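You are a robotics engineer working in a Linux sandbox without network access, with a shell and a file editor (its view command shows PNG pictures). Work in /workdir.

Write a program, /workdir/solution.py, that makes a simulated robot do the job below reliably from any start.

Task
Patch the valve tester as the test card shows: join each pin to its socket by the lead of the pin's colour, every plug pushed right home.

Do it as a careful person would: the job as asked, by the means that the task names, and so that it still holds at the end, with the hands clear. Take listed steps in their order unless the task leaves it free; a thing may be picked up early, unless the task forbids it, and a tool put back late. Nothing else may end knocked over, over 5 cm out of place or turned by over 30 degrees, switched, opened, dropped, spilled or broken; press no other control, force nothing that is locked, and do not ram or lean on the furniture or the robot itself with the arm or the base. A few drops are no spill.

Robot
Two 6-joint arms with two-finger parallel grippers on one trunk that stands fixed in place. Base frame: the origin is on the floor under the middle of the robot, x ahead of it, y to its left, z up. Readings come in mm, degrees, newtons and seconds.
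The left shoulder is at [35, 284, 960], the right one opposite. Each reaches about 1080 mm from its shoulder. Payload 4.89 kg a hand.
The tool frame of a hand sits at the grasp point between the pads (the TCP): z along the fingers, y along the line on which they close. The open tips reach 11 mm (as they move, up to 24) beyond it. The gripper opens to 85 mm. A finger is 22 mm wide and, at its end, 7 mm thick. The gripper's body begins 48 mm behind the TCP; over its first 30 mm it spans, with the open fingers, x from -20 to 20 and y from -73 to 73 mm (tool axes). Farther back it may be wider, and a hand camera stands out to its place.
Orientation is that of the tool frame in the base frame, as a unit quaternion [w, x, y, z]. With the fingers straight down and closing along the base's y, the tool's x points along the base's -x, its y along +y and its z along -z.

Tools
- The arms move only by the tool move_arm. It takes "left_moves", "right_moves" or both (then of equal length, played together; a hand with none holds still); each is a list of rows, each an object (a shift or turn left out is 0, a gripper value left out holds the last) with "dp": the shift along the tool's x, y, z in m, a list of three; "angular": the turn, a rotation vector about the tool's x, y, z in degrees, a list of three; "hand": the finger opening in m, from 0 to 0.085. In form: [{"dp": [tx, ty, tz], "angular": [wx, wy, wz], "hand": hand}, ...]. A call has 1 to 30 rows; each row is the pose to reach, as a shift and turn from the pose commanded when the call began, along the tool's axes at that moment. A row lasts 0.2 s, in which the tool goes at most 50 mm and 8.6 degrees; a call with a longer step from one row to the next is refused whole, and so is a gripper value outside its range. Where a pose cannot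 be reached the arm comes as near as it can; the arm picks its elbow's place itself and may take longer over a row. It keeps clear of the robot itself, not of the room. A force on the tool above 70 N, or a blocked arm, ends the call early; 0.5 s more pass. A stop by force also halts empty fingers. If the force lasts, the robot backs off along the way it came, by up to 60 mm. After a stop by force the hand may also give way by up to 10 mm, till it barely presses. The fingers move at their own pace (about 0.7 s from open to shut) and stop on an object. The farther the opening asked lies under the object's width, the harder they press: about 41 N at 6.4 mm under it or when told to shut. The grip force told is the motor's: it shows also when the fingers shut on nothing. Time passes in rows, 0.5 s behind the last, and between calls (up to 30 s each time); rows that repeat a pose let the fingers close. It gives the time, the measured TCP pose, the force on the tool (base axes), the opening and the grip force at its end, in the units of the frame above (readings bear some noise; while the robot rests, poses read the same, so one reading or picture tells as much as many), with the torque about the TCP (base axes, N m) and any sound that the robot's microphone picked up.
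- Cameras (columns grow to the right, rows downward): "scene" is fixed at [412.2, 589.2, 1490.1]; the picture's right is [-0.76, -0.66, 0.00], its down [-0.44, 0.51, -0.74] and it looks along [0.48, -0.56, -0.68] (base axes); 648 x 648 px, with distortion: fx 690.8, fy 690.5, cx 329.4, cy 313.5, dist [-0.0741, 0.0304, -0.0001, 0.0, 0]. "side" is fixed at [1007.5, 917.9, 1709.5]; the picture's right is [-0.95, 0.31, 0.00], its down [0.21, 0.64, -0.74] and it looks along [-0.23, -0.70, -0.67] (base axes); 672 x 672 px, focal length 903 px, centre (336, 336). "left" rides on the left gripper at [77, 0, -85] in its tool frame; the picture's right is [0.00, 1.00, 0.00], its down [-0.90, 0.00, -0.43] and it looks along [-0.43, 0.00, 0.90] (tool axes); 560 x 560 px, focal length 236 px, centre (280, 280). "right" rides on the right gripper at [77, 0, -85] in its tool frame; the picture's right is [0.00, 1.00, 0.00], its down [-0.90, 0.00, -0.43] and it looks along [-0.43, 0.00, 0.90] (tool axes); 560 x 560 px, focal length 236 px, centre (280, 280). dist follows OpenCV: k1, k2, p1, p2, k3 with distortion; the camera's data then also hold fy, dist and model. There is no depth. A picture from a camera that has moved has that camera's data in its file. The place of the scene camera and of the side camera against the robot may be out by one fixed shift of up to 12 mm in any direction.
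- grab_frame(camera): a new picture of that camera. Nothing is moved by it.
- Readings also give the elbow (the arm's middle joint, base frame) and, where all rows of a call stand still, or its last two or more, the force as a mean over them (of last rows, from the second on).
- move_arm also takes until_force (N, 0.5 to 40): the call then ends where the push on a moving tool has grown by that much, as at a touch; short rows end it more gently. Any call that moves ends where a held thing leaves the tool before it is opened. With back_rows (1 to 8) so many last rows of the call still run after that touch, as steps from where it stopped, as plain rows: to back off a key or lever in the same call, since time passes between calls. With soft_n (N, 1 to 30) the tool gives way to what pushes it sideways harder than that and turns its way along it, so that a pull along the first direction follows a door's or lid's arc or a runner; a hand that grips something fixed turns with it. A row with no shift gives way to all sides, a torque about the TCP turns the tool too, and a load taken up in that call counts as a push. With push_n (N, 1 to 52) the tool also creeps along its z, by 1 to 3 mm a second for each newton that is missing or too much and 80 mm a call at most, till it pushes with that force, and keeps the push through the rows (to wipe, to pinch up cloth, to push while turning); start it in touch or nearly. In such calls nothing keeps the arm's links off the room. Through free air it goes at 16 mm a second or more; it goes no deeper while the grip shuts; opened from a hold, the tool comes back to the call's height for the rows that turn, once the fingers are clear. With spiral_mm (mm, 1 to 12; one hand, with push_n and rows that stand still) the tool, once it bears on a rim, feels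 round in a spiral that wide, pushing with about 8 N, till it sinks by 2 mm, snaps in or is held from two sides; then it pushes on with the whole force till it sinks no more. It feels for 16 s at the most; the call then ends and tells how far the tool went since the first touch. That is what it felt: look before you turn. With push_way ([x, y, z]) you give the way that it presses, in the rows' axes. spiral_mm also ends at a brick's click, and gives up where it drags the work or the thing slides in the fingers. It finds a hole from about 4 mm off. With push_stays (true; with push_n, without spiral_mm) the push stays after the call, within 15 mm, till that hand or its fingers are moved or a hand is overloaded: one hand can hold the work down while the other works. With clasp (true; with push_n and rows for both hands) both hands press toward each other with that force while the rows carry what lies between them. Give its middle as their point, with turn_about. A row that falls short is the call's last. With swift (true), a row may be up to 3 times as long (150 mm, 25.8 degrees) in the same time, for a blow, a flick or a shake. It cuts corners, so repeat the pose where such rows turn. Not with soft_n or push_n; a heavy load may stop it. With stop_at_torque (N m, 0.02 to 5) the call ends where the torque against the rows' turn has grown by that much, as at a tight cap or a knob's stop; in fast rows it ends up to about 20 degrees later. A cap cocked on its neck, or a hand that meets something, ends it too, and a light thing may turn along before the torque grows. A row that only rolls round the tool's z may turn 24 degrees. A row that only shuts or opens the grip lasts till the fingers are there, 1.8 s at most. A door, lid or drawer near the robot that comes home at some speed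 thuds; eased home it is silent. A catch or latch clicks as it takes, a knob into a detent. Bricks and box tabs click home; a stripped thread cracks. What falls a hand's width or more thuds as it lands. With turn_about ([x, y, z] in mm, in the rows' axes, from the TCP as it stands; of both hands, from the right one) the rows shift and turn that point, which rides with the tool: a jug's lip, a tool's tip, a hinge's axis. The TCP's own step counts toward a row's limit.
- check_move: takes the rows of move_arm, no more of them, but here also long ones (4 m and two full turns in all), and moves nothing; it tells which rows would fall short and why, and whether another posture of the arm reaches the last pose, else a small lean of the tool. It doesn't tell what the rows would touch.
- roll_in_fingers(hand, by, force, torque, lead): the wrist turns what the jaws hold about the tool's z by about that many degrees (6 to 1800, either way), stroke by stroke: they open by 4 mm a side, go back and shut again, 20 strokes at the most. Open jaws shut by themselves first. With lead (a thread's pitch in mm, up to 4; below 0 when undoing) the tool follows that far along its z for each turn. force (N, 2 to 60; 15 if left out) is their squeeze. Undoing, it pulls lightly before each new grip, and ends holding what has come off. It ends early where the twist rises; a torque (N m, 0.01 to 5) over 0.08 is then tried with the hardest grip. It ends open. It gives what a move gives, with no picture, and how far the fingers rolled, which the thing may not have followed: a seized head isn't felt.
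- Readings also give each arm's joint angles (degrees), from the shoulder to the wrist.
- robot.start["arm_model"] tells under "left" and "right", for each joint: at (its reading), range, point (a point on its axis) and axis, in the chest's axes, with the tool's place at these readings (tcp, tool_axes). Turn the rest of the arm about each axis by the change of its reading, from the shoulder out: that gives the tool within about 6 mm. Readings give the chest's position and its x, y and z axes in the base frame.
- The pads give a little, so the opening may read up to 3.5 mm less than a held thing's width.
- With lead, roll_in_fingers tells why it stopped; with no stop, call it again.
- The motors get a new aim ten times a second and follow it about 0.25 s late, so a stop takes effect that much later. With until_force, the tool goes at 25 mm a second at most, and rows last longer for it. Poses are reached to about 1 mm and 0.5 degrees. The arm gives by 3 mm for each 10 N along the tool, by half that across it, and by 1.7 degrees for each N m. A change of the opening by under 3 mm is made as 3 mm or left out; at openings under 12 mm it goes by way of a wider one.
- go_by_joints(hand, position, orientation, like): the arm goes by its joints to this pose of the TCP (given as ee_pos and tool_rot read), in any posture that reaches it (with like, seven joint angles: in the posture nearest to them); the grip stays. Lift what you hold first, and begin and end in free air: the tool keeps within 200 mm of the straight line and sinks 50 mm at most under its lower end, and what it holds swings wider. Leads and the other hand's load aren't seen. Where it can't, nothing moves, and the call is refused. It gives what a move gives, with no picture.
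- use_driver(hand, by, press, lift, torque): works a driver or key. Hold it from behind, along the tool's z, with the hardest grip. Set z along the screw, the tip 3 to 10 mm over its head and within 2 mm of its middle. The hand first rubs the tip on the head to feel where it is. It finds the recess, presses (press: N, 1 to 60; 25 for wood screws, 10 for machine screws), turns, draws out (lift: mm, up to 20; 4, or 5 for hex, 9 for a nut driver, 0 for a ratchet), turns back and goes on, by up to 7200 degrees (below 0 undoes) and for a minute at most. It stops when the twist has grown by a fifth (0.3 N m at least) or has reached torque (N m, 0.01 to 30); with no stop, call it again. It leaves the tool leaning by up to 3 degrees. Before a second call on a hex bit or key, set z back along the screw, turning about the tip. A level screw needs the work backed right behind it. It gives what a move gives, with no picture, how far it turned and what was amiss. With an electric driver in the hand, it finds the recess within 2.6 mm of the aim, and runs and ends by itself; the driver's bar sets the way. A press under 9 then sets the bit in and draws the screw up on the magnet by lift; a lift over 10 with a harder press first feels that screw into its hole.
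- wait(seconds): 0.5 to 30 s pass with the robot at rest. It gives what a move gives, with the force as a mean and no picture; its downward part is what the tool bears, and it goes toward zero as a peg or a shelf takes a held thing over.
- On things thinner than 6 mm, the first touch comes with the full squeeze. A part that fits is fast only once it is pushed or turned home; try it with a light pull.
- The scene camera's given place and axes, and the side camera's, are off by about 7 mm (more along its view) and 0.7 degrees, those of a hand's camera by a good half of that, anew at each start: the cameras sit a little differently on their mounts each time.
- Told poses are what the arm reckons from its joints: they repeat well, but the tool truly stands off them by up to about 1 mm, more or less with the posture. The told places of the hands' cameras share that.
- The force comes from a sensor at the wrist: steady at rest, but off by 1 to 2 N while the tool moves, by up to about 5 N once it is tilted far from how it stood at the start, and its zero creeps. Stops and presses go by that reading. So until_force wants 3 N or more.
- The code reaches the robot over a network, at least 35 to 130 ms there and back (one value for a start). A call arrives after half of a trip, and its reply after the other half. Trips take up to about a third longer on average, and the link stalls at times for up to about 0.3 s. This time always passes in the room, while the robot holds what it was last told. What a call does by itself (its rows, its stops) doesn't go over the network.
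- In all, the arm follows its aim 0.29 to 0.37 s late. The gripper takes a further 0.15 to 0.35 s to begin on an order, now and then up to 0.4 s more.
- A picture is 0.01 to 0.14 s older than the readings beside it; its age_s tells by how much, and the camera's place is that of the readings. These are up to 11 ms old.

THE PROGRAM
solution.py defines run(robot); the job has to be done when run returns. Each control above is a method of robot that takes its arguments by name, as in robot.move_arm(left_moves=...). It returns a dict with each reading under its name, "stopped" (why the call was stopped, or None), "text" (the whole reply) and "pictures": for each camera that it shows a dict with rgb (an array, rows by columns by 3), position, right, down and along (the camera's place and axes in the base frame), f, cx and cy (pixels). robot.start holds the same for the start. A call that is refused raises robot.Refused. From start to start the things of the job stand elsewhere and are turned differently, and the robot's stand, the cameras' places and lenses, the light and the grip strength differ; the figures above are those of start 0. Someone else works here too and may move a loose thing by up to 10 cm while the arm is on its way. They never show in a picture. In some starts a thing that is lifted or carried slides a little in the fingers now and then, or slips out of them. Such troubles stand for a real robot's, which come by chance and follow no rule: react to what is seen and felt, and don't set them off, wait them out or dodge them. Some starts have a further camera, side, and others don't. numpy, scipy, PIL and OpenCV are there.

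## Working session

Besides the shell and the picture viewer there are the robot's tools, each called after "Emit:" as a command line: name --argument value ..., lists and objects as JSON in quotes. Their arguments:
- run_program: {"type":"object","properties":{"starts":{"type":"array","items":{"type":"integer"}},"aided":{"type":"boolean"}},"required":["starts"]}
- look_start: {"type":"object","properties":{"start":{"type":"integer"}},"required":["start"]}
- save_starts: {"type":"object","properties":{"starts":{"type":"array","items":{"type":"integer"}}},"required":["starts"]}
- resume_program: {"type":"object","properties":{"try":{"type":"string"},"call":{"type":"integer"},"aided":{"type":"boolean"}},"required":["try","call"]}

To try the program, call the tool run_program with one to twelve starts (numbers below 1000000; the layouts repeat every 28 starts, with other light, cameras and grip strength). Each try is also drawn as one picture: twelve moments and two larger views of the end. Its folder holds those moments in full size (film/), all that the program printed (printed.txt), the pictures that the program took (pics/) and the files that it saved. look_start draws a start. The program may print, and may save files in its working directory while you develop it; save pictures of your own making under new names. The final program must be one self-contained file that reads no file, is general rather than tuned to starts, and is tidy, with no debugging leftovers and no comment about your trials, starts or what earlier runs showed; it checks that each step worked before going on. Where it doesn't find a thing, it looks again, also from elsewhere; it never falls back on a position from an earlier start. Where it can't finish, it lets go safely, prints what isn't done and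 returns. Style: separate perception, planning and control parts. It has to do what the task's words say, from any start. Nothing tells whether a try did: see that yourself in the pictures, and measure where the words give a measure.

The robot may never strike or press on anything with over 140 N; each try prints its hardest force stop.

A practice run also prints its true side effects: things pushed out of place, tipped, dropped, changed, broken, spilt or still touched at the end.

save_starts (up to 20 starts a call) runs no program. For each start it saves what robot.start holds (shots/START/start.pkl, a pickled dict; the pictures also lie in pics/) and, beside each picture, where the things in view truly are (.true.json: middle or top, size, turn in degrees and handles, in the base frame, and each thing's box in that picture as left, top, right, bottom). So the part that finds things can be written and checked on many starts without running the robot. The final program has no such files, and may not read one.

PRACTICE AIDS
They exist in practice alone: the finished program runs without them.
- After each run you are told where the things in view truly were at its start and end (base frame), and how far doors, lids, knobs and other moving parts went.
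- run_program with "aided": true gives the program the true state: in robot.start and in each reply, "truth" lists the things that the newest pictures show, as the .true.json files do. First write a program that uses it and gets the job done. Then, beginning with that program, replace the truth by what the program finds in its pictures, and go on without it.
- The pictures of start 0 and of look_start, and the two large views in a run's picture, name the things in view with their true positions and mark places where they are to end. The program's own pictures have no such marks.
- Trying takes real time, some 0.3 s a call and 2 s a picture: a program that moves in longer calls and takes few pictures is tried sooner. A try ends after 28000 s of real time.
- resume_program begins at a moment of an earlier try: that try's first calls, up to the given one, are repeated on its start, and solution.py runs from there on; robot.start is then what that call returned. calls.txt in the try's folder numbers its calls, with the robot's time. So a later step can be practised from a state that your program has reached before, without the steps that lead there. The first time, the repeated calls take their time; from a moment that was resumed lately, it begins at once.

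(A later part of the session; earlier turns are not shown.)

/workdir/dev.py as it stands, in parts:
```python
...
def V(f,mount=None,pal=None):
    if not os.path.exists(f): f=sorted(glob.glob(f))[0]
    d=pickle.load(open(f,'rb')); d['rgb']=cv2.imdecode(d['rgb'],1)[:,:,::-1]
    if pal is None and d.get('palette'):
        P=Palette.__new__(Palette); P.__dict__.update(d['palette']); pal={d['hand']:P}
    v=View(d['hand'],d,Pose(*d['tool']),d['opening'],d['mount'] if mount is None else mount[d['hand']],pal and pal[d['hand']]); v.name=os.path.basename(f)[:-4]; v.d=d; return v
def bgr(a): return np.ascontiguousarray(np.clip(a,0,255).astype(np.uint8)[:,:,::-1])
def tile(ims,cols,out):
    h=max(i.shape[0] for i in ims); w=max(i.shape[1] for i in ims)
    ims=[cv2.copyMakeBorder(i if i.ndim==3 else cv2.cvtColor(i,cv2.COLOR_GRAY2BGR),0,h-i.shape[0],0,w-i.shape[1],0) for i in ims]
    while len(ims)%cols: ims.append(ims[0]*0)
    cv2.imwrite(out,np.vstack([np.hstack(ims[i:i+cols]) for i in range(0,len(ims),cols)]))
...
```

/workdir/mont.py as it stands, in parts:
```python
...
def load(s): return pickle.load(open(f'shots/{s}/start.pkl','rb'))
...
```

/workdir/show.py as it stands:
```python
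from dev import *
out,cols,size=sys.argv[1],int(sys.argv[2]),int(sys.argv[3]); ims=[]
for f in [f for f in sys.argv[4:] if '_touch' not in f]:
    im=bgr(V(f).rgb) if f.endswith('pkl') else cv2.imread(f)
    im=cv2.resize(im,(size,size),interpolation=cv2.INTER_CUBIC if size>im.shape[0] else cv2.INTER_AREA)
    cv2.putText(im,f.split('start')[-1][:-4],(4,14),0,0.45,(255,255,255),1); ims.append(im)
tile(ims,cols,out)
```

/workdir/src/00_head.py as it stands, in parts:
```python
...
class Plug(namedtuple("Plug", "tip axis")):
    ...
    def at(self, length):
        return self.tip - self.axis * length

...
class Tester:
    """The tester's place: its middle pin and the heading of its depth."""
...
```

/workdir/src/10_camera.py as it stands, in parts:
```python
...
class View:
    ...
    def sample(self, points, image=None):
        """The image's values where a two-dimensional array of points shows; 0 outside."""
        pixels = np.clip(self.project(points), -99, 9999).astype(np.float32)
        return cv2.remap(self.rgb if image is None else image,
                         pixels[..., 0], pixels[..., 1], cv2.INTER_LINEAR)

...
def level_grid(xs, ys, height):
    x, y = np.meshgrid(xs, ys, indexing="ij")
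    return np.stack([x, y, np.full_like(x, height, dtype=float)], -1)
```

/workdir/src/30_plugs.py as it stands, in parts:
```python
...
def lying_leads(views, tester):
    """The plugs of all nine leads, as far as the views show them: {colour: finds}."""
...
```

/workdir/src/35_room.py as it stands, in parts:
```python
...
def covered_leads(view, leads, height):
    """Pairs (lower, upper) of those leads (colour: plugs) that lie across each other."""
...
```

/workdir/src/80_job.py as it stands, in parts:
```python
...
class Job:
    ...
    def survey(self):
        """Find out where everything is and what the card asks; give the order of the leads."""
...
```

```bash
cd /workdir && sed -n '134,205p' runs/019_start103/log.txt | cut -c1-230
```

```text
===== purple
pick purple Plug(mid [1008.9  184.2  745.9] ax [-0.46 -0.89  0.  ]) [[-31.3  -9.4   0. ], 93.76] 0.09
   [104] rest t=248.4 real=372 n=13  R [ 449.2 -364.8 1130.1] e=0.8/0.2 F=[-0.2 -0.2 -0.4] o=23.2  
   [105] aim_at_plug t=252.8 real=375 n=18  L [1004.6  190.1  827.1] e=1.6/0.3 F=[-0.3  0.4 -0.2] o=38.0  
   [106] snap s034_left_aim_at_plug_purple
pick purple Plug(mid [1008.7  182.6  745.9] ax [-0.47 -0.88 -0.  ]) [[-31.4  -9.1   0. ], 93.04] 0.04
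   [107] hover t=256.6 real=380 n=3  L [1004.8  187.8  785.1] e=0.7/0.2 F=[0.  0.9 0.4] o=26.0  
   [108] lower t=258.7 real=381 n=6 {'until_force': 4} L [1005.4  188.3  773.3] e=0.5/0.4 F=[ 0.2 -0.1  0.4] o=26.0  
   [109] close_on t=260.3 real=382 n=1  L [1005.3  188.2  773.3] e=0.1/0.0 F=[0.2 0.1 0.6] o=15.9  
   [110] lower t=261.8 real=384 n=3 {'until_force': 4} L [1005.8  188.1  771.5] e=3.0/0.2 F=[0.5 0.  1.4] o=16.4 STOP stopped in row 3 (left hand): the force on the tool changed by as much as was asked; the commanded pose now lies
   [111] close_on t=263.4 real=386 n=1  L [1005.3  189.3  776.4] e=5.1/0.2 F=[-2.3  2.4  8.6] o=0.0  
   [112] snap s035_left_pick_up_purple
   [113] pick_up t=265.7 real=390 n=1  L [1005.3  189.6  776.4] e=0.3/0.2 F=[ 0.2  0.3 -0.3] o=26.0  
SETBACK purple the fingers missed the plug
   [114] snap s036_left_patch_purple
   [115] snap s037_right_patch_purple
   [116] snap s038_scene_patch_purple.jpg
   [118] leave t=269.4 real=394 n=1 {'until_force': 14.0} L [1004.8  186.6  788.2] e=5.6/0.3 F=[-0.2  0.6 -0.5] o=26.0  
   [119] leave t=271.8 real=396 n=2 {'until_force': 14.0} L [1004.7  188.3  828.6] e=0.3/0.2 F=[ 0.2  0.8 -0.7] o=26.0  
pick purple Plug(mid [1008.7  182.6  745.9] ax [-0.47 -0.88 -0.  ]) [[  7.4 -19.8   0. ], 40.29] 0.05
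   [120] aim_at_plug t=278.5 real=403 n=12  L [1004.3  182.8  828.8] e=0.6/0.3 F=[ 0.1  0.4 -0.6] o=38.0  
   [121] snap s039_left_aim_at_plug_purple
pick purple Plug(mid [1010.2  182.7  745.9] ax [-0.4  -0.92  0.  ]) [[  8.9 -19.2   0. ], 44.58] 0.03
   [122] hover t=282.5 real=409 n=3  L [1004.9  182.5  784.8] e=0.4/0.4 F=[ 0.2  0.2 -0.2] o=26.0  
   [123] lower t=284.3 real=410 n=5 {'until_force': 4} L [1005.3  182.8  772.9] e=0.5/0.2 F=[0.3 0.3 0. ] o=26.0  
   [124] close_on t=285.8 real=411 n=1  L [1005.2  182.7  772.9] e=0.1/0.4 F=[ 0.8 -0.1 -0.3] o=15.9  
   [125] lower t=287.3 real=413 n=3 {'until_force': 4} L [1006.   182.4  771.7] e=3.1/0.4 F=[ 1.6 -0.3  3.2] o=15.9  
   [126] close_on t=288.9 real=415 n=1  L [1005.2  181.9  776. ] e=4.4/0.3 F=[-2.   1.4 10.1] o=0.0  
   [127] snap s040_left_pick_up_purple
   [128] pick_up t=291.1 real=418 n=1  L [1005.3  181.8  774.9] e=1.1/0.1 F=[ 0.2  0.  -0.4] o=26.0  
SETBACK purple the fingers missed the plug
   [129] snap s041_left_patch_purple
   [130] snap s042_right_patch_purple
   [131] snap s043_scene_patch_purple.jpg
   [133] leave t=294.9 real=423 n=1 {'until_force': 14.0} L [1004.9  182.8  787.3] e=6.4/0.2 F=[ 0.2  0.4 -0.6] o=26.0  
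   [134] leave t=297.4 real=424 n=2 {'until_force': 14.0} L [1005.6  182.   829.5] e=1.0/0.2 F=[ 0.2 -0.1 -1.2] o=26.0  
pick purple Plug(mid [1010.2  182.7  745.9] ax [-0.4  -0.92  0.  ]) [[-55.3  -9.1   0. ], 99.35] 0.17
   [135] aim_at_plug t=305.4 real=434 n=15  L [1008.7  194.4  822.3] e=0.5/0.2 F=[0.2 0.  0.2] o=38.0  
   [136] snap s044_left_aim_at_plug_purple
pick purple Plug(mid [1010.   182.3  745.9] ax [-0.42 -0.91  0.  ]) [[-54.9 -12.4   0. ], 94.29] 0.04
   [137] hover t=308.4 real=438 n=3  L [1005.5  193.   781. ] e=0.6/0.4 F=[0.4 0.4 0.9] o=26.0  
   [138] lower t=310.2 real=439 n=5 {'until_force': 4} L [1005.1  194.1  769.5] e=0.8/0.4 F=[-0.1  0.3  1.2] o=26.0  
   [139] close_on t=311.7 real=440 n=1  L [1005.1  194.1  769.5] e=0.0/0.5 F=[0.3 0.6 0.4] o=15.9  
   [140] lower t=313.1 real=442 n=3 {'until_force': 4} L [1006.4  193.6  766.9] e=2.1/0.5 F=[-0.2  0.   3.3] o=16.4  
   [141] close_on t=315.6 real=445 n=1  L [1006.5  193.   769.8] e=3.0/0.5 F=[-0.1  0.7  9. ] o=9.6  
grip left Plug(mid [-16.8   0.   18.6] ax [0.63 0.   0.78])
   [142] leave t=316.9 real=447 n=1 {'until_force': 14.0} L [1005.7  194.3  773.1] e=16.9/0.2 F=[-0.4 -0.3  0.8] o=0.0 STOP stopped in row 1 (left hand): the held thing left the tool; the commanded pose is now the measured one 
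   [143] leave t=318.0 real=449 n=3 {'until_force': 14.0} L [1005.6  194.8  786.5] e=38.5/0.2 F=[ 0.3  0.8 -0.2] o=0.0 STOP stopped in row 2 (left hand): the held thing left the tool; the commanded pose is now the measured one 
   [144] present t=331.0 real=459 n=12 {'until_force': 7.0} L [ 966.  195. 1081.] e=0.4/0.3 F=[ 0.5  0.4 -0.4] o=0.0  
SETBACK purple a plug left the fingers
   [145] snap s045_left_patch_purple
   [146] snap s046_right_patch_purple
   [147] snap s047_scene_patch_purple.jpg
   [149] search t=337.4 real=466 n=17  L [972.2 189.  899.9] e=0.7/0.1 F=[0.3 0.4 0.4] o=0.0  
   [150] snap s048_left_search_purple
pick purple Plug(mid [1011.5  181.4  745.9] ax [-0.2  -0.98  0.  ]) [[-30.2 -12.5   0. ], 99.51] 0.03
   [151] aim_at_plug t=343.8 real=472 n=17  L [1006.7  186.7  828.9] e=0.6/0.2 F=[-0.3  0.3  0.4] o=38.0  
   [152] snap s049_left_aim_at_plug_purple
pick purple Plug(mid [1011.   181.3  745.9] ax [-0.21 -0.98  0.  ]) [[-30.3 -12.2   0. ], 98.93] 0.02
   [153] hover t=346.7 real=476 n=3  L [1007.2  186.6  784. ] e=0.7/0.1 F=[0.6 0.1 0.7] o=26.0  
   [154] lower t=348.5 real=477 n=5 {'until_force': 4} L [1007.   186.2  773.8] e=0.8/0.2 F=[ 0.1 -0.1 -0.4] o=26.0  
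   [155] close_on t=349.9 real=478 n=1  L [1007.   186.2  773.8] e=0.0/0.5 F=[0.6 0.3 0.1] o=15.9  
   [156] lower t=351.3 real=480 n=3 {'until_force': 4} L [1007.4  186.3  768.7] e=0.6/0.1 F=[ 2.  -0.2  2.1] o=15.9  
   [157] close_on t=352.9 real=482 n=1  L [1006.5  186.   769.5] e=1.2/0.0 F=[0.  0.2 3.1] o=11.6  
grip left Plug(mid [-10.2   0.   21.9] ax [0.87 0.   0.49])
   [158] leave t=354.8 real=485 n=2 {'until_force': 14.0} L [1006.8  187.   791.9] e=1.8/0.1 F=[-0.1  0.5 -0.4] o=11.6  
   [159] leave t=357.0 real=489 n=2 {'until_force': 14.0} L [1007.   186.6  829.1] e=0.6/0.1 F=[ 0.6  0.2 -0.5] o=11.6  
   [160] present t=368.3 real=507 n=10 {'until_force': 7.0} L [ 966.8  188.1 1078.2] e=1.7/0.4 F=[ 0.9  0.3 -1.2] o=11.6  
   [161] present t=372.3 real=513 n=16  L [ 891.   261.2 1066.5] e=0.4/0.2 F=[ 0.4  0.1 -0.5] o=11.6  
   [162] present t=376.4 real=520 n=16  L [ 815.7  334.8 1054. ] e=0.4/0.2 F=[ 0.5 -0.1 -0.5] o=11.6  
   [163] watch_hanging t=381.1 real=526 n=19  R [721.  252.7 938.1] e=0.4/0.3 F=[-1.7 -1.1 -0.1] o=45.2  
   [165] snap s050_right_watch_hanging_purple
```

```bash
cd /workdir && r=runs/019_start99; q=runs/019_start103; python show.py v/a.png 3 560 $r/s088*.pkl $r/s139*.pkl $r/s140*.pkl $q/s034*.pkl $q/s035*.pkl $q/s039*.pkl; ls $r | grep look_over
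```

```text
s014_left_look_over_bench.pkl
s015_left_look_over_bench.pkl
s016_right_look_over_bench.pkl
s017_right_look_over_bench.pkl
```

View /workdir/v/a.png

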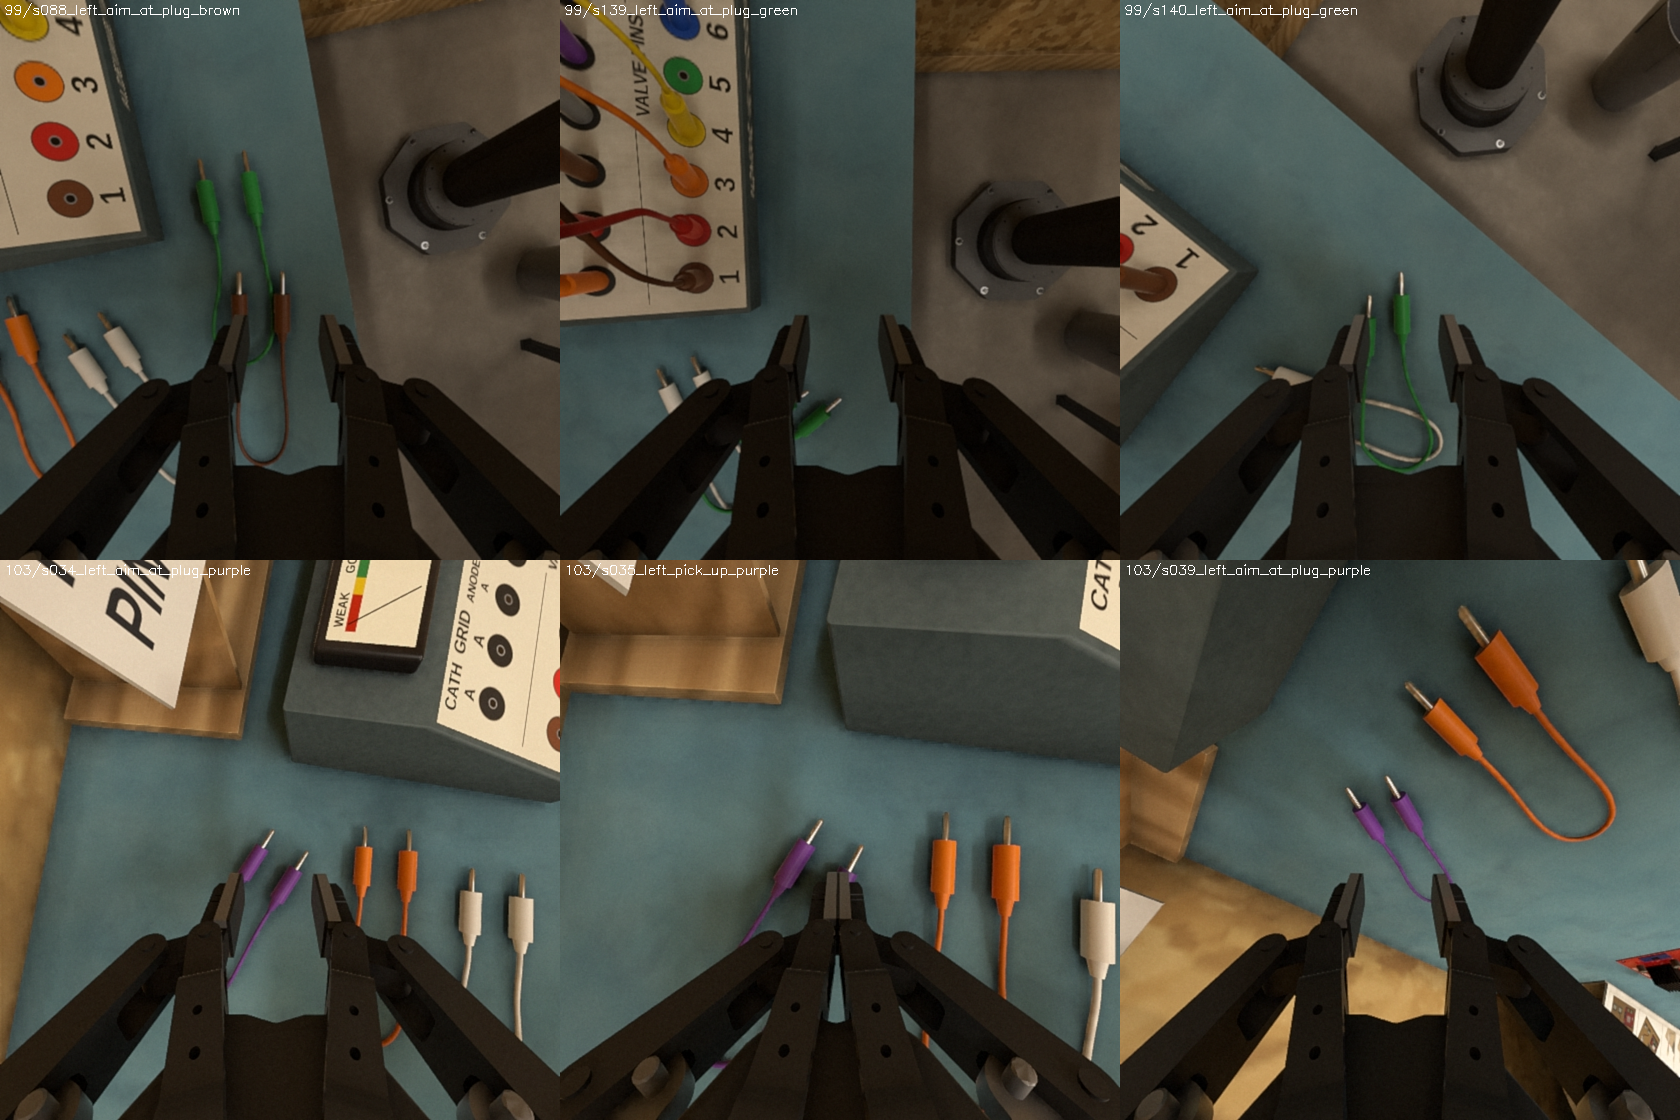

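```bash
cd /workdir && cat crop.py; r=runs/019_start99; python show.py v/a.png 2 800 $r/s014*.pkl $r/s015*.pkl; python crop.py v/b.png 1 170 230 330 480 4 $r/s088*.pkl; grep -h "^order" runs/01[3-9]_start*/log.txt | cut -c1-200 | grep -v "set()" | sort | uniq -c
```

```text
from dev import *
# crop.py out cols x0 y0 x1 y1 k files...
out,cols=sys.argv[1],int(sys.argv[2]); x0,y0,x1,y1,k=map(int,sys.argv[3:8]); ims=[]
for f in sys.argv[8:]:
    im=bgr(V(f).rgb) if f.endswith('pkl') else cv2.imread(f)
    im=cv2.resize(im[y0:y1,x0:x1],None,fx=k,fy=k,interpolation=cv2.INTER_CUBIC)
    im=(255*(im/255.)**0.75).astype(np.uint8)
    cv2.putText(im,f.split('start')[-1][:-4].replace('take_hanging','th').replace('plug_in','pi'),(2,12),0,0.4,(255,255,255),1); ims.append(im)
tile(ims,cols,out)
      2 order [blue, purple, grey, brown, red, orange, yellow, green, white]
      2 order [blue, purple, grey, brown, red, orange, yellow, green, white] {('green', 'brown'), ('yellow', 'grey')}
      2 order [blue, purple, grey, brown, red, orange, yellow, green, white] {('yellow', 'grey')}
      1 order [blue, purple, grey, yellow, green, brown, red, orange, white] {('brown', 'green'), ('yellow', 'grey')}
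      1 order [blue, purple, grey, yellow, green, brown, red, orange, white] {('yellow', 'grey'), ('brown', 'green')}
     14 order [blue, purple, yellow, grey, brown, red, orange, green, white]
      2 order [blue, purple, yellow, grey, brown, red, orange, green, white] {('blue', 'red'), ('red', 'blue')}
      1 order [blue, purple, yellow, grey, brown, red, orange, green, white] {('brown', 'green'), ('green', 'brown')}
      2 order [blue, purple, yellow, grey, brown, red, orange, green, white] {('green', 'brown'), ('brown', 'green')}
      1 order [blue, purple, yellow, grey, brown, red, orange, green, white] {('green', 'brown')}
      3 order [blue, purple, yellow, grey, brown, red, orange, green, white] {('grey', 'yellow')}
      2 order [blue, purple, yellow, grey, brown, red, orange, green, white] {('red', 'grey')}
      2 order [blue, yellow, green, white, purple, grey, brown, red, orange] {('purple', 'white'), ('grey', 'white')}
```

View /workdir/v/a.png

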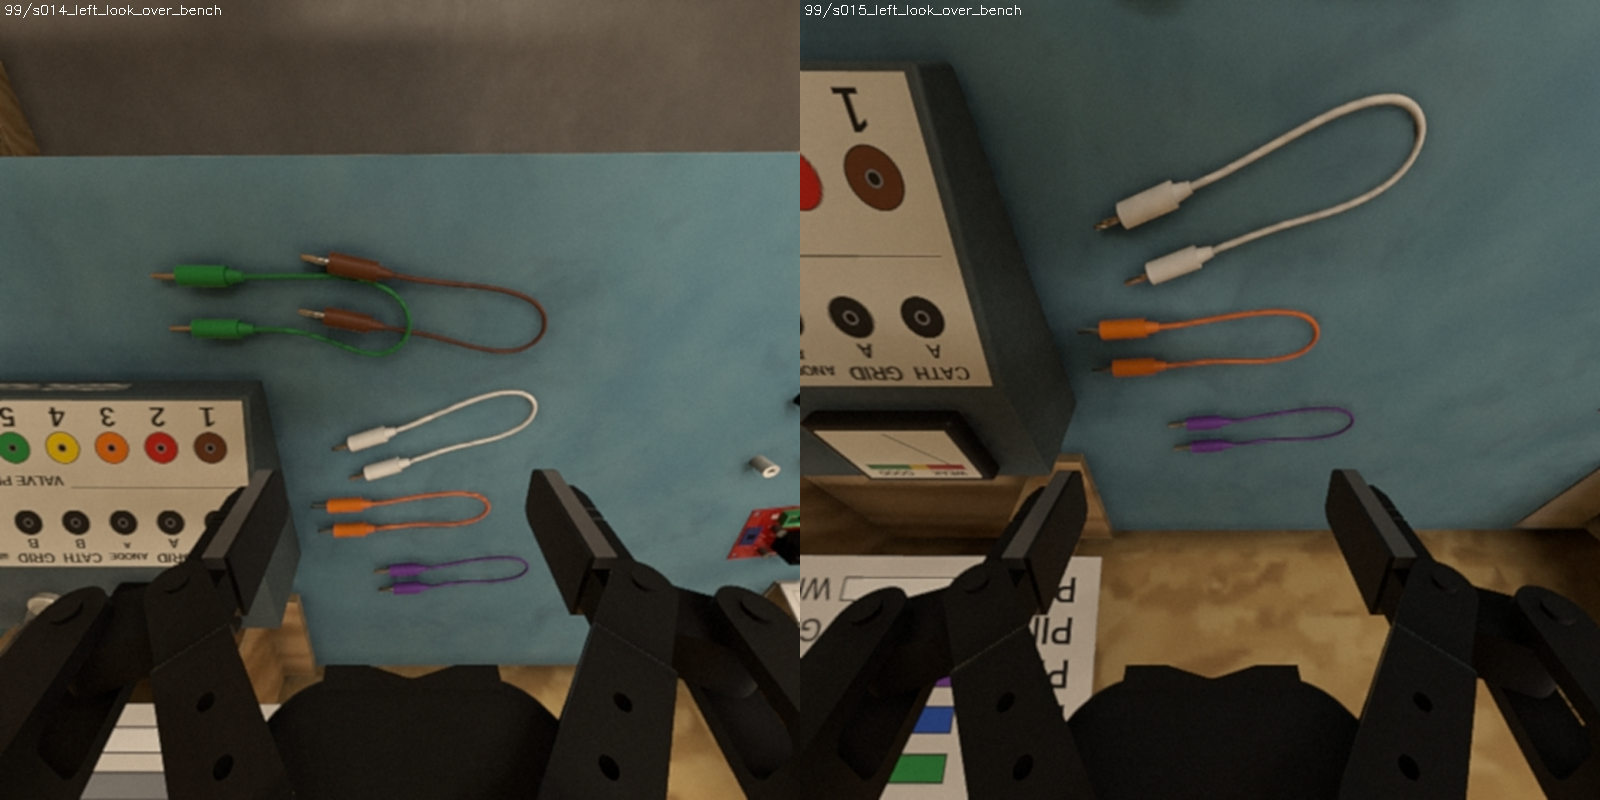

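View /workdir/v/b.png

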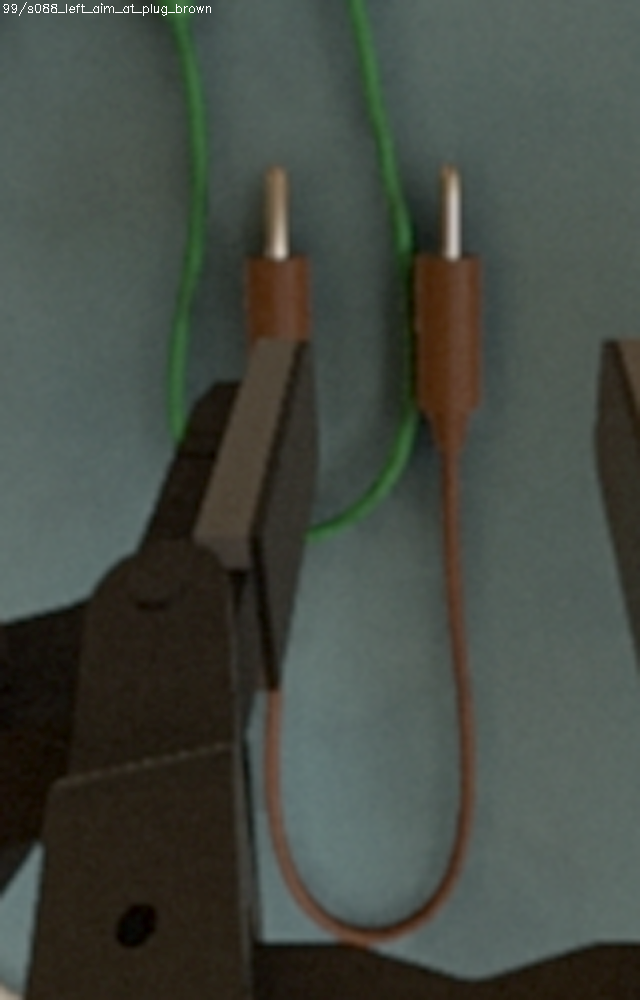

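```bash
cd /workdir && grep -c thud runs/0*_start*/log.txt | grep -v ":0"; grep -n thud runs/01[4-9]_start*/log.txt | cut -c1-140; for d in runs/01[579]_start*; do o=$(grep -h "^order" $d/log.txt | grep -o "{.*}"); [ -n "$o" ] && echo $d $(( ${d##*start} % 28 )) $o; done; sed -n 1,140p src/30_plugs.py
```

```text
runs/015_start19/log.txt:1
runs/016_start55/log.txt:3
runs/017_start56/log.txt:1
runs/019_start99/log.txt:1
runs/015_start19/log.txt:528:   [402] rest t=845.4 real=2174 n=16  R [ 642.  -232.9  958.7] e=181.5/18.7 F=[ 1.2 -0.9 -1.2] o=23.2 STOP stop
runs/016_start55/log.txt:1026:   [760] draw_back t=1583.1 real=2307 n=1  R [818.8 108.4 973.6] e=0.1/0.0 F=[-1.1 -1.  -1.1] o=22.7  [heard: 
runs/016_start55/log.txt:1296:   [971] draw_back t=1920.0 real=2689 n=1  R [820.3 107.1 972.4] e=0.0/0.0 F=[-1.3 -1.  -0.7] o=23.0  [heard: 
runs/016_start55/log.txt:1565:   [1181] draw_back t=2262.6 real=3081 n=1  R [819.7 107.7 973.3] e=0.1/0.0 F=[-2.3 -1.6  0. ] o=23.0  [heard:
runs/017_start56/log.txt:234:   [176] present t=431.1 real=710 n=23  R [ 794.6  220.4 1040.3] e=0.5/0.2 F=[-0.9 -2.8  0.3] o=11.6  [heard: t
runs/019_start99/log.txt:421:   [315] present t=724.8 real=1218 n=15  L [ 694.9  251.3 1065.6] e=0.9/0.1 F=[-0.4 -2.8 -0.6] o=11.5  [heard: 
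runs/017_start111 27 {('purple', 'white'), ('grey', 'white')}
runs/017_start59 3 {('yellow', 'grey')}
runs/017_start65 9 {('yellow', 'grey'), ('brown', 'green')}
runs/017_start66 10 {('blue', 'red'), ('red', 'blue')}
runs/017_start75 19 {('green', 'brown'), ('yellow', 'grey')}
runs/017_start77 21 {('green', 'brown'), ('brown', 'green')}
runs/017_start83 27 {('purple', 'white'), ('grey', 'white')}
runs/019_start103 19 {('green', 'brown'), ('yellow', 'grey')}
runs/019_start105 21 {('brown', 'green'), ('green', 'brown')}
runs/019_start108 24 {('red', 'grey')}
runs/019_start109 25 {('green', 'brown')}
runs/019_start110 26 {('grey', 'yellow')}
runs/019_start84 0 {('grey', 'yellow')}
runs/019_start87 3 {('yellow', 'grey')}
runs/019_start93 9 {('brown', 'green'), ('yellow', 'grey')}
runs/019_start94 10 {('blue', 'red'), ('red', 'blue')}
runs/019_start99 15 {('green', 'brown'), ('brown', 'green')}
# --- colours

# Twins have nearly the same tint and differ in brightness; the darker one comes first.
TWIN_PAIRS = (("grey", "white"), ("brown", "orange"))
TWINS = {**dict(TWIN_PAIRS), **{light: dark for dark, light in TWIN_PAIRS}}
USUAL_LEVELS = {"grey": 0.28, "white": 0.82, "brown": 0.05, "orange": 0.72}


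def tint(rgb):
    """A colour without its brightness, as two numbers."""
    rgb = np.asarray(rgb, np.float32)
    logs = 1.15 * np.log(rgb + 0.12 * rgb.max(axis=-1, keepdims=True) + 5)
    return logs @ np.float32([[0.707, 0.408], [0.0, -0.816], [-0.707, 0.408]])


def brightness(rgb):
    return np.log(np.max(rgb, axis=-1) + 6)


class Palette:
    """How one camera shows the bench and the nine colours, taken from the tester's pins."""

    def __init__(self, views, tester):
        angles = np.linspace(0, 2 * np.pi, 24, endpoint=False)[:, None]
        ring = 7.5 * (np.cos(angles) * tester.row + np.sin(angles) * tester.uphill)
        pins = np.array([tester.socket(0, column) for column in range(9)])
        strip = pins * [1, 1, 0] + UP * tester.bench - tester.back * 65
        discs = np.median([np.median(view.sample(pins[:, None] + ring), 1) for view in views], 0)
        bench = np.median([np.median(view.sample(strip[None])[0], 0) for view in views], 0)
        self.tints = dict(zip(PIN_ROW, tint(discs)))
        self.neutral, self.bench = self.tints["grey"], tint(bench)

    def shaded(self, colour, share):
        """The colour's tint, paled by gloss (share under 1) or deepened by shade."""
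        return self.neutral + share * (self.tints[colour] - self.neutral)

    def match(self, rgb, colour):
        """For each pixel, how much it shows this colour rather than the bench (0 to 1)."""
        tints, own = tint(rgb), self.shaded(colour, 0.9)
        edge, share = segment_distance(tints, self.bench, own)
        deep = self.shaded(colour, 1.9) + 0.35 * (self.neutral - self.bench)
        off = np.minimum(edge, segment_distance(tints, own, deep)[0])
        lit = np.clip((rgb.max(axis=-1) - 14) / 14, 0, 1)
        if colour in ("grey", "white"):
            lit = np.clip((rgb.max(axis=-1) - 30) / 20, 0, 1)
        return (np.clip(1.5 * share - 0.25, 0, 1) * np.clip(2 - off / 0.14, 0, 1) * lit
                ).astype(np.float32)

    def solid(self, rgb, least=0.084):
        """For each pixel, how much its tint differs from the bare bench's, beyond the least (0 to 1)."""
        off = np.linalg.norm(tint(rgb) - self.bench, axis=-1)
        return np.clip((off - least) / 0.12, 0, 1).astype(np.float32)

    def is_like(self, rgb, colour):
        """Whether a barrel has the tint of this colour or of its twin."""
        def miss(name):
            return segment_distance(tint(rgb), self.shaded(name, 0.85), self.shaded(name, 1.4))[0]

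        return min(PIN_ROW, key=miss) in (colour, TWINS.get(colour))


# --- plugs

def climb(score, start, spread, rounds=9, count=500):
    """The best numbers near start, by drawing guesses ever closer round the best so far."""
    random = np.random.default_rng(0)
    mean, scatter = np.asarray(start, float), np.diag(np.square(spread).astype(float))
    for _ in range(rounds):
        guesses = random.multivariate_normal(mean, scatter, count, method="eigh")
        guesses[0] = mean
        best = guesses[np.argsort(score(guesses))[-count // 14:]]
        mean, scatter = best.mean(axis=0), 0.15 * scatter + 1.1 * np.cov(best.T)
    return mean, float(score(mean[None])[0])


def plug_outline(apart):
    """Test points in (+) and beside (-) a plug: length, rim, margin, offset and weight.

    Seen at a slant, an end of the barrel bulges by its rim; a margin is kept in the picture.
    With its halves set apart, it is the outline of two plugs that lie side by side.
    """
    half = []
    for length in np.linspace(PIN_END + 3, BARREL_END - 3, 5):
        half += [(length, 0, 0, 2.0, 0.5), (length, 0, 0, 4.8, 1.0),
                 (length, 0, 0, 7.2, -1.0), (length, 0, 0, 9.0, -0.5)]
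    for (end, way), margin in product(((PIN_END, -1), (BARREL_END, 1)), (1.2, 3.0)):
        half += [(end, way * 4.0, -way * margin, 4.5, 1.0), (end, way * 4.0, way * margin, 4.8, -1.0)]
    half += [(BARREL_END + 5, 0, 0, 1.5, 1.0), (PIN_END - 9, 0, 0, 3.3, -0.5)]
    points = np.vstack([(np.array(half + [(PLUG_END + 4 + side * 3, 0, 0, 0, 1.0), (-5 + side * 2, 0, 0, 0, -1.0)])
                         + (0, 0, 0, apart / 2, 0)) * (1, 1, 1, side, 1) for side in (-1, 1)])
    points[:, 4] /= points[:, 4].clip(0).sum()
    return points.T


ONE_PLUG, TWO_PLUGS = plug_outline(0.0), plug_outline(2 * BARREL_RADIUS)
GOOD_FIT, FAIR_FIT, FAINT_FIT = 0.53, 0.45, 0.36


def outline_score(view, image, tips, axes, outline=ONE_PLUG):
    """How well plugs at these places fit a picture of their colour (up to 1)."""
    length, rim, margin, offset, weight = outline
    rays = unit(tips - axes * BARREL_MIDDLE - view.position)
    cosine = np.abs(np.sum(axes * rays, axis=1, keepdims=True))
    sine = np.sqrt(np.maximum(1 - cosine ** 2, 0.1))
    lengths = length + (rim * cosine + margin) / sine
    points = (tips[:, None] - axes[:, None] * lengths[..., None]
              + unit(np.cross(axes, rays))[:, None] * offset[:, None])
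    seen = view.sample(points, image)
    return seen @ weight - np.abs(seen @ (np.minimum(weight, 0) * np.sign(offset)))


def plug_edges(sides):
    """Points on a plug's outline: length, offset, bulge, outward way (forward, aside), weight.

    sides are the lengths at which the barrel's sides can be seen.
    """
    points = [(2.0, 0.0, 0.0, 2.0, 1, 0, 2.0)]
    for side in (-1, 1):
        points += [(length, side * PIN_RADIUS, 0, 0, 0, side, 0.5) for length in (3, 6, 9, 12)]
        points += [(length, side * BARREL_RADIUS, 0, 0, 0, side, 1.0) for length in sides]
        points += [(length, side * (4.2 - 0.17 * (length - BARREL_END)), 0, 0, 0, side, 0.7)
                   for length in (51, 53, 55)]
        points += [(PIN_END, side * offset, np.sqrt(BARREL_RADIUS ** 2 - offset ** 2), 0, 1, 0, 1.0)
                   for offset in (0.8, 3.0, 3.8, 4.6)]
        points += [(BARREL_END, side * 5.0, -3.3, 0, -1, 0, 2.5), (PLUG_END, side * 2.0, -1.5, 0, -1, 0, 1.0)]
    points = np.array(points, float)
    points[:, 6] /= points[:, 6].sum()
    return points.T


FREE_EDGES, HELD_EDGES = plug_edges(np.linspace(20, 45, 6)), plug_edges((18.5, 20.0, 21.5))


def edge_score(view, edges, tips, axes, reach):
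    """How well the outlines of plugs at these places lie on the picture's edges (up to 1)."""
    length, offset, bulge, cap, forward, aside, weight = (column[:, None] for column in edges)
    centres = tips[:, None] - axes[:, None] * length
    rays = unit(centres - view.position)
    sides = unit(np.cross(axes[:, None], rays))
    fronts = np.cross(rays, sides)
```

```bash
cd /workdir && sed -n 140,350p src/30_plugs.py
```

```text
    fronts = np.cross(rays, sides)
    cosine = np.abs(np.sum(axes[:, None] * rays, axis=2, keepdims=True))
    points = centres + sides * offset + fronts * (bulge * cosine + cap)
    step = reach * (fronts * forward + sides * aside)
    inner, outer = (np.log(view.sample(points + way * step) + 15) for way in (-1, 1))
    contrast = np.linalg.norm(outer - inner, axis=2)
    return contrast / (contrast + 0.3) @ weight[:, 0]


def fit_plug(views, colour, guess, shift, swing):
    """The plug near guess that best fits its colour and the edges in the views, and how well.

    shift is the doubt about its place along x, y and z, swing that about its sideways
    and its upward turn.
    """
    level = frame(guess.axis, np.cross(UP if abs(guess.axis[2]) < 0.9 else EX, guess.axis))
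    spread = np.array([*shift, *swing], float)

    def places(x):
        axes = unit(guess.axis + np.radians(x[:, 3:]) @ level[:, :2].T)
        return guess.middle + x[:, :3] + axes * BARREL_MIDDLE, axes

    def by_colour(x):
        return np.mean([outline_score(view, view.match(colour), *places(x)) for view in views], 0)

    def by_edges(x):
        return np.mean([edge_score(view, FREE_EDGES, *places(x),
                                   0.8 * np.linalg.norm(guess.middle - view.position) / view.f)
                        for view in views], 0)

    def doubt(x):
        return np.sum((x / spread) ** 2, axis=1)

    rough, _ = climb(lambda x: by_colour(x) - 0.004 * doubt(x), np.zeros(5), spread, rounds=6)
    best, _ = climb(lambda x: by_edges(x) + 0.2 * by_colour(x) - 0.002 * doubt(x - rough),
                    rough, 0.6 * spread, rounds=7, count=400)
    tips, axes = places(best[None])
    return Plug(tips[0], axes[0]), float(by_colour(best[None])[0] + by_edges(best[None])[0]) / 2


def rough_plugs(views, colour, places, axes, count, outline=ONE_PLUG, least=0.25):
    """The best few plugs with their middle at one of these places, along one of these axes."""
    fits = np.zeros((len(axes), len(places)))
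    for view in views if len(places) else []:
        image = cv2.GaussianBlur(view.match(colour), (0, 0), 1.0)
        for fit, axis in zip(fits, axes):
            fit += outline_score(view, image, places + axis * BARREL_MIDDLE,
                                 np.broadcast_to(axis, places.shape), outline) / len(views)
    best, plugs = fits.max(axis=0), []
    while len(plugs) < count and np.any(best > least):
        i = best.argmax()
        axis = axes[fits[:, i].argmax()]
        plugs.append(Plug(places[i] + axis * BARREL_MIDDLE, axis))
        best[plugs[-1].distance(places) < 9] = 0
    return plugs


def filled_places(views, colour, grid, allowed=True):
    """Those points of a grid round which every view shows the colour."""
    points = grid.reshape(len(grid), -1, 3)
    filled = allowed * np.min([view.sample(points, cv2.blur(view.match(colour), (5, 5)))
                               for view in views], axis=0)
    order = np.argsort(-filled.ravel())[:min(6000, int((filled > 0.5).sum()))]
    return points.reshape(-1, 3)[order]


def barrel_colours(view, plug):
    """The colour of a lying plug's barrel, and that of the bench beside it."""
    side = unit(np.cross(plug.axis, plug.middle - view.position))
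    line = np.array([plug.at(length) for length in np.linspace(PIN_END + 4, BARREL_END - 4, 12)])
    inside = view.sample(line[:, None] + side * np.linspace(-3, 3, 5)[:, None]).reshape(-1, 3)
    beside = view.sample(line[:, None] + side * np.array([[-20], [-14], [14], [20]])).reshape(-1, 3)
    bare = beside[np.argsort(view.palette.solid(beside), kind="stable")[:30]]
    return np.median(inside, axis=0), np.median(bare, axis=0)


Find = namedtuple("Find", "fit plug level")


def lying_guesses(view, colour, tester, middle, reach):
    """Where plugs of a colour may lie round middle, alone or side by side, each with the fit that it needs."""
    offsets = np.arange(-reach, reach, 2.0)
    grid = level_grid(middle[0] + offsets, middle[1] + offsets, tester.bench + BARREL_RADIUS)
    on_bench = (cv2.blur(view.sample(grid, 1 - view.solid()), (25, 25)) > 0.3) & (tester.distance(grid) > 0)
    filling = cv2.blur(view.sample(grid, view.match(colour)), (13, 13))
    axes = np.array([heading(angle) for angle in range(0, 360, 12)])
    alone, paired = (filled_places([view], colour, grid, on_bench & test) for test in (filling < 0.8, filling > 0.6))
    return [(plug, GOOD_FIT) for plug in rough_plugs([view], colour, alone, axes, 6)] + [
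        (Plug(pair.tip + np.cross(UP, pair.axis) * aside, pair.axis), FAIR_FIT)
        for pair in rough_plugs([view], colour, paired, axes, 1, TWO_PLUGS, 0.5)
        for aside in (-BARREL_RADIUS, BARREL_RADIUS)]


def lying_plugs(view, colour, tester, middle, reach):
    """The plugs of a colour that lie on the bench round middle, best first.

    Plugs of its twin may be among them; a find's level, its brightness over the bench, tells.
    """
    found = []
    for guess, needed in lying_guesses(view, colour, tester, middle, reach):
        if tester.hides(guess.middle, view.position):
            continue
        turned = Plug(guess.at(2 * BARREL_MIDDLE), -guess.axis)
        plug, fit = max((fit_plug([view], colour, start, (2, 2, 0.01), (5, 0.01))
                         for start in (guess, turned)), key=lambda result: result[1])
        barrel, bench = barrel_colours(view, plug)
        if fit > needed and view.palette.is_like(barrel, colour):
            found.append(Find(fit, plug, float(brightness(barrel) - brightness(bench))))
    return distinct(found)


def still_lying(view, colour, plugs):
    """Those of these lying plugs that a view bears out, if only faintly, each fitted anew."""
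    fits = [fit_plug([view], colour, plug, (2, 2, 0.01), (5, 0.01)) for plug in plugs]
    return [plug for plug, fit in fits if fit > FAINT_FIT]


def distinct(found):
    """Of finds at the same place only the best; the best come first."""
    kept = []
    for find in sorted(found, key=lambda find: -find.fit):
        if all(other.plug.distance(find.plug.middle) > 9 for other in kept):
            kept.append(find)
    return kept


def lying_leads(views, tester):
    """The plugs of all nine leads, as far as the views show them: {colour: finds}."""
    found = {colour: [find for view in views
                      for find in lying_plugs(view, colour, tester, view.tool.p, 300)]
             for colour in PIN_ROW if colour != "white"}
    leads = {colour: distinct(finds)[:2] for colour, finds in found.items() if colour not in TWINS}
    for dark, light in TWIN_PAIRS:
        four = sorted(distinct(found[dark] + found.get(light, []))[:4], key=lambda find: find.level)
        if len(four) == 4 and four[2].level + four[3].level > four[0].level + four[1].level + 0.4:
            leads[dark], leads[light] = four[:2], four[2:]
    return {colour: finds for colour, finds in leads.items() if len(finds) == 2}


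def clutter_under(view, pose, opening, height):
    """How much lies where fingers with this opening come down (0 to 1)."""
    foot = pose.p + pose.R[:, 2] * FINGER_TIP
    along, aside = unit(across(pose.R[:, 0], UP)), unit(across(pose.R[:, 1], UP))
    offsets = np.outer((-1, 1), opening / 2 + np.arange(-3, FINGER_THICKNESS + 3)).reshape(-1, 1)
    points = foot + along * np.arange(-16, 13, 2.0)[:, None, None] + aside * offsets
    points[..., 2] = height + 5
    return float(view.sample(points, view.things()).mean())


def crowded_side(view, plug):
    """The level way from a lying plug toward that side on which more lies close to its barrel."""
    aside = unit(np.cross(UP, plug.axis))
    line = np.array([plug.at(length) for length in np.linspace(PIN_END, BARREL_END, 8)])
    return max((aside, -aside), key=lambda way: view.sample(
        line[:, None] + way * np.arange(9, 22, 2.0)[:, None], view.things()).mean())


def hanging_plug(views, colour, middle, reach):
    """The plug that hangs within reach (x, y, z) of middle, from two views or more."""
    xs, ys, zs = (np.arange(c - r, c + r + 1, 2.5) for c, r in zip(middle, reach))
    grid = np.stack(np.meshgrid(xs, ys, zs, indexing="ij"), -1)
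    axes = [-UP] + [unit(heading(angle) * slant - UP)
                    for slant in (0.25, 0.55) for angle in range(0, 360, 45)]
    guesses = rough_plugs(views, colour, filled_places(views, colour, grid), np.array(axes), 3)
    fits = [fit_plug(views, colour, guess, (2.5, 2.5, 2.5), (8, 8)) for guess in guesses]
    return max(fits, key=lambda result: result[1], default=(None, 0.0))


def hole_brightness(views, colour, tester, mark):
    """How bright a socket's middle is at the least, against its lead's colour; an open hole is dark."""
    angles = np.linspace(0, 2 * np.pi, 12, endpoint=False)[None, :, None]
    ring = np.cos(angles) * tester.row + np.sin(angles) * tester.uphill
    socket, pin = tester.socket(*mark), tester.socket(0, PIN_ROW.index(colour))
    return min((view.sample(socket + ring).max(axis=2).min() / np.median(view.sample(pin + 8 * ring).max(axis=2))
                for view in views if view.sample(socket + 8 * ring, view.clear()).min() > 0.99), default=1.0)


def held_plug(views, grip, touched=None):
    """How a plug sits in the fingers, from the hand's own views, and how well that fits.

    They tell neither the plug's slant nor how far off it is, so the plug is taken to have
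    slid along itself. If its pin stands on the panel of the touched tester in the last view,
    a shift across shows too; most of a large one comes from a turn about the pinch.
    """
    ways, tool = np.array([grip.axis, EY, np.cross(EY, grip.axis)]), views[-1].tool

    def places(x):
        pivot = (x[:, 2] - np.clip(x[:, 2], -1.5, 1.5)) / (PINCH - PIN_END)
        angles = np.radians(grip.slant) + pivot
        axes = np.column_stack([np.sin(angles), 0 * angles, np.cos(angles)])
        tips = grip.at(PIN_END) + x @ ways + axes * PIN_END
        if touched:
            over = touched.height(tool.p + tips @ tool.R.T) / (axes @ tool.R.T @ touched.normal)
            tips = tips - axes * over[:, None]
        return tips, axes

    def fit(x, reach):
        tips, axes = places(x)
        return np.mean([edge_score(view, HELD_EDGES, view.tool.p + tips @ view.tool.R.T,
                                   axes @ view.tool.R.T, reach) for view in views], axis=0)

    def score(x, reach):
        return fit(x, reach) - (0.04 if touched else 0.02) * np.sum(np.log1p((x / (2.0, 0.7, 1.0)) ** 2), axis=1)

    spread = np.array([0.01, 0.6, 3.5] if touched else [5.0, 0.6, 0.01])
    rough, _ = climb(lambda x: score(x, 1.0), np.zeros(3), spread, rounds=4)
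    best, _ = climb(lambda x: score(x, 0.5), rough, spread / 4, rounds=5)
    tips, axes = places(best[None])
    return Plug(tips[0], axes[0]), float(fit(best[None], 0.5)[0])
```

```bash
cd /workdir && cat > t52.py <<'E'
from dev import *
ims=[]
for run,cols in [('019_start84','grey yellow'),('019_start87','grey yellow'),('019_start93','grey yellow'),('019_start93','brown green'),('019_start94','blue red'),('019_start99','brown green'),('019_start103','brown green'),('019_start103','grey yellow'),('019_start105','brown green'),('019_start108','red grey'),('019_start109','brown green'),('019_start110','grey yellow')]:
    o,y,m,pal=pickle.load(open(f'runs/{run}/survey.pkl','rb')); T=Tester(o,y)
    views=[V(f) for f in sorted(glob.glob(f'runs/{run}/*look_over*.pkl'))]
    L=lying_leads(views,T); leads={c:[f.plug for f in p] for c,p in L.items()}
    pl=[p for c in cols.split() if c in leads for p in leads[c]]
    mid=np.mean([p.at(60) for p in pl],0)
    v=min(views,key=lambda v:np.linalg.norm(v.position-mid))
    off=np.arange(-130,130,0.5); im=bgr(v.sample(level_grid(mid[0]-off,mid[1]-off,T.bench+3)))
    im=(255*(im/255.)**0.8).astype(np.uint8)
    cv2.putText(im,run+' '+str(int(run[9:])%28)+' '+str([covered_leads(v,leads,T.bench) for v in views if covered_leads(v,leads,T.bench)]).replace("'",''),(2,12),0,0.4,(255,255,255),1); ims.append(im)
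tile(ims,4,'v/a.png')
E
python t52.py
```

```text
(no output)
```

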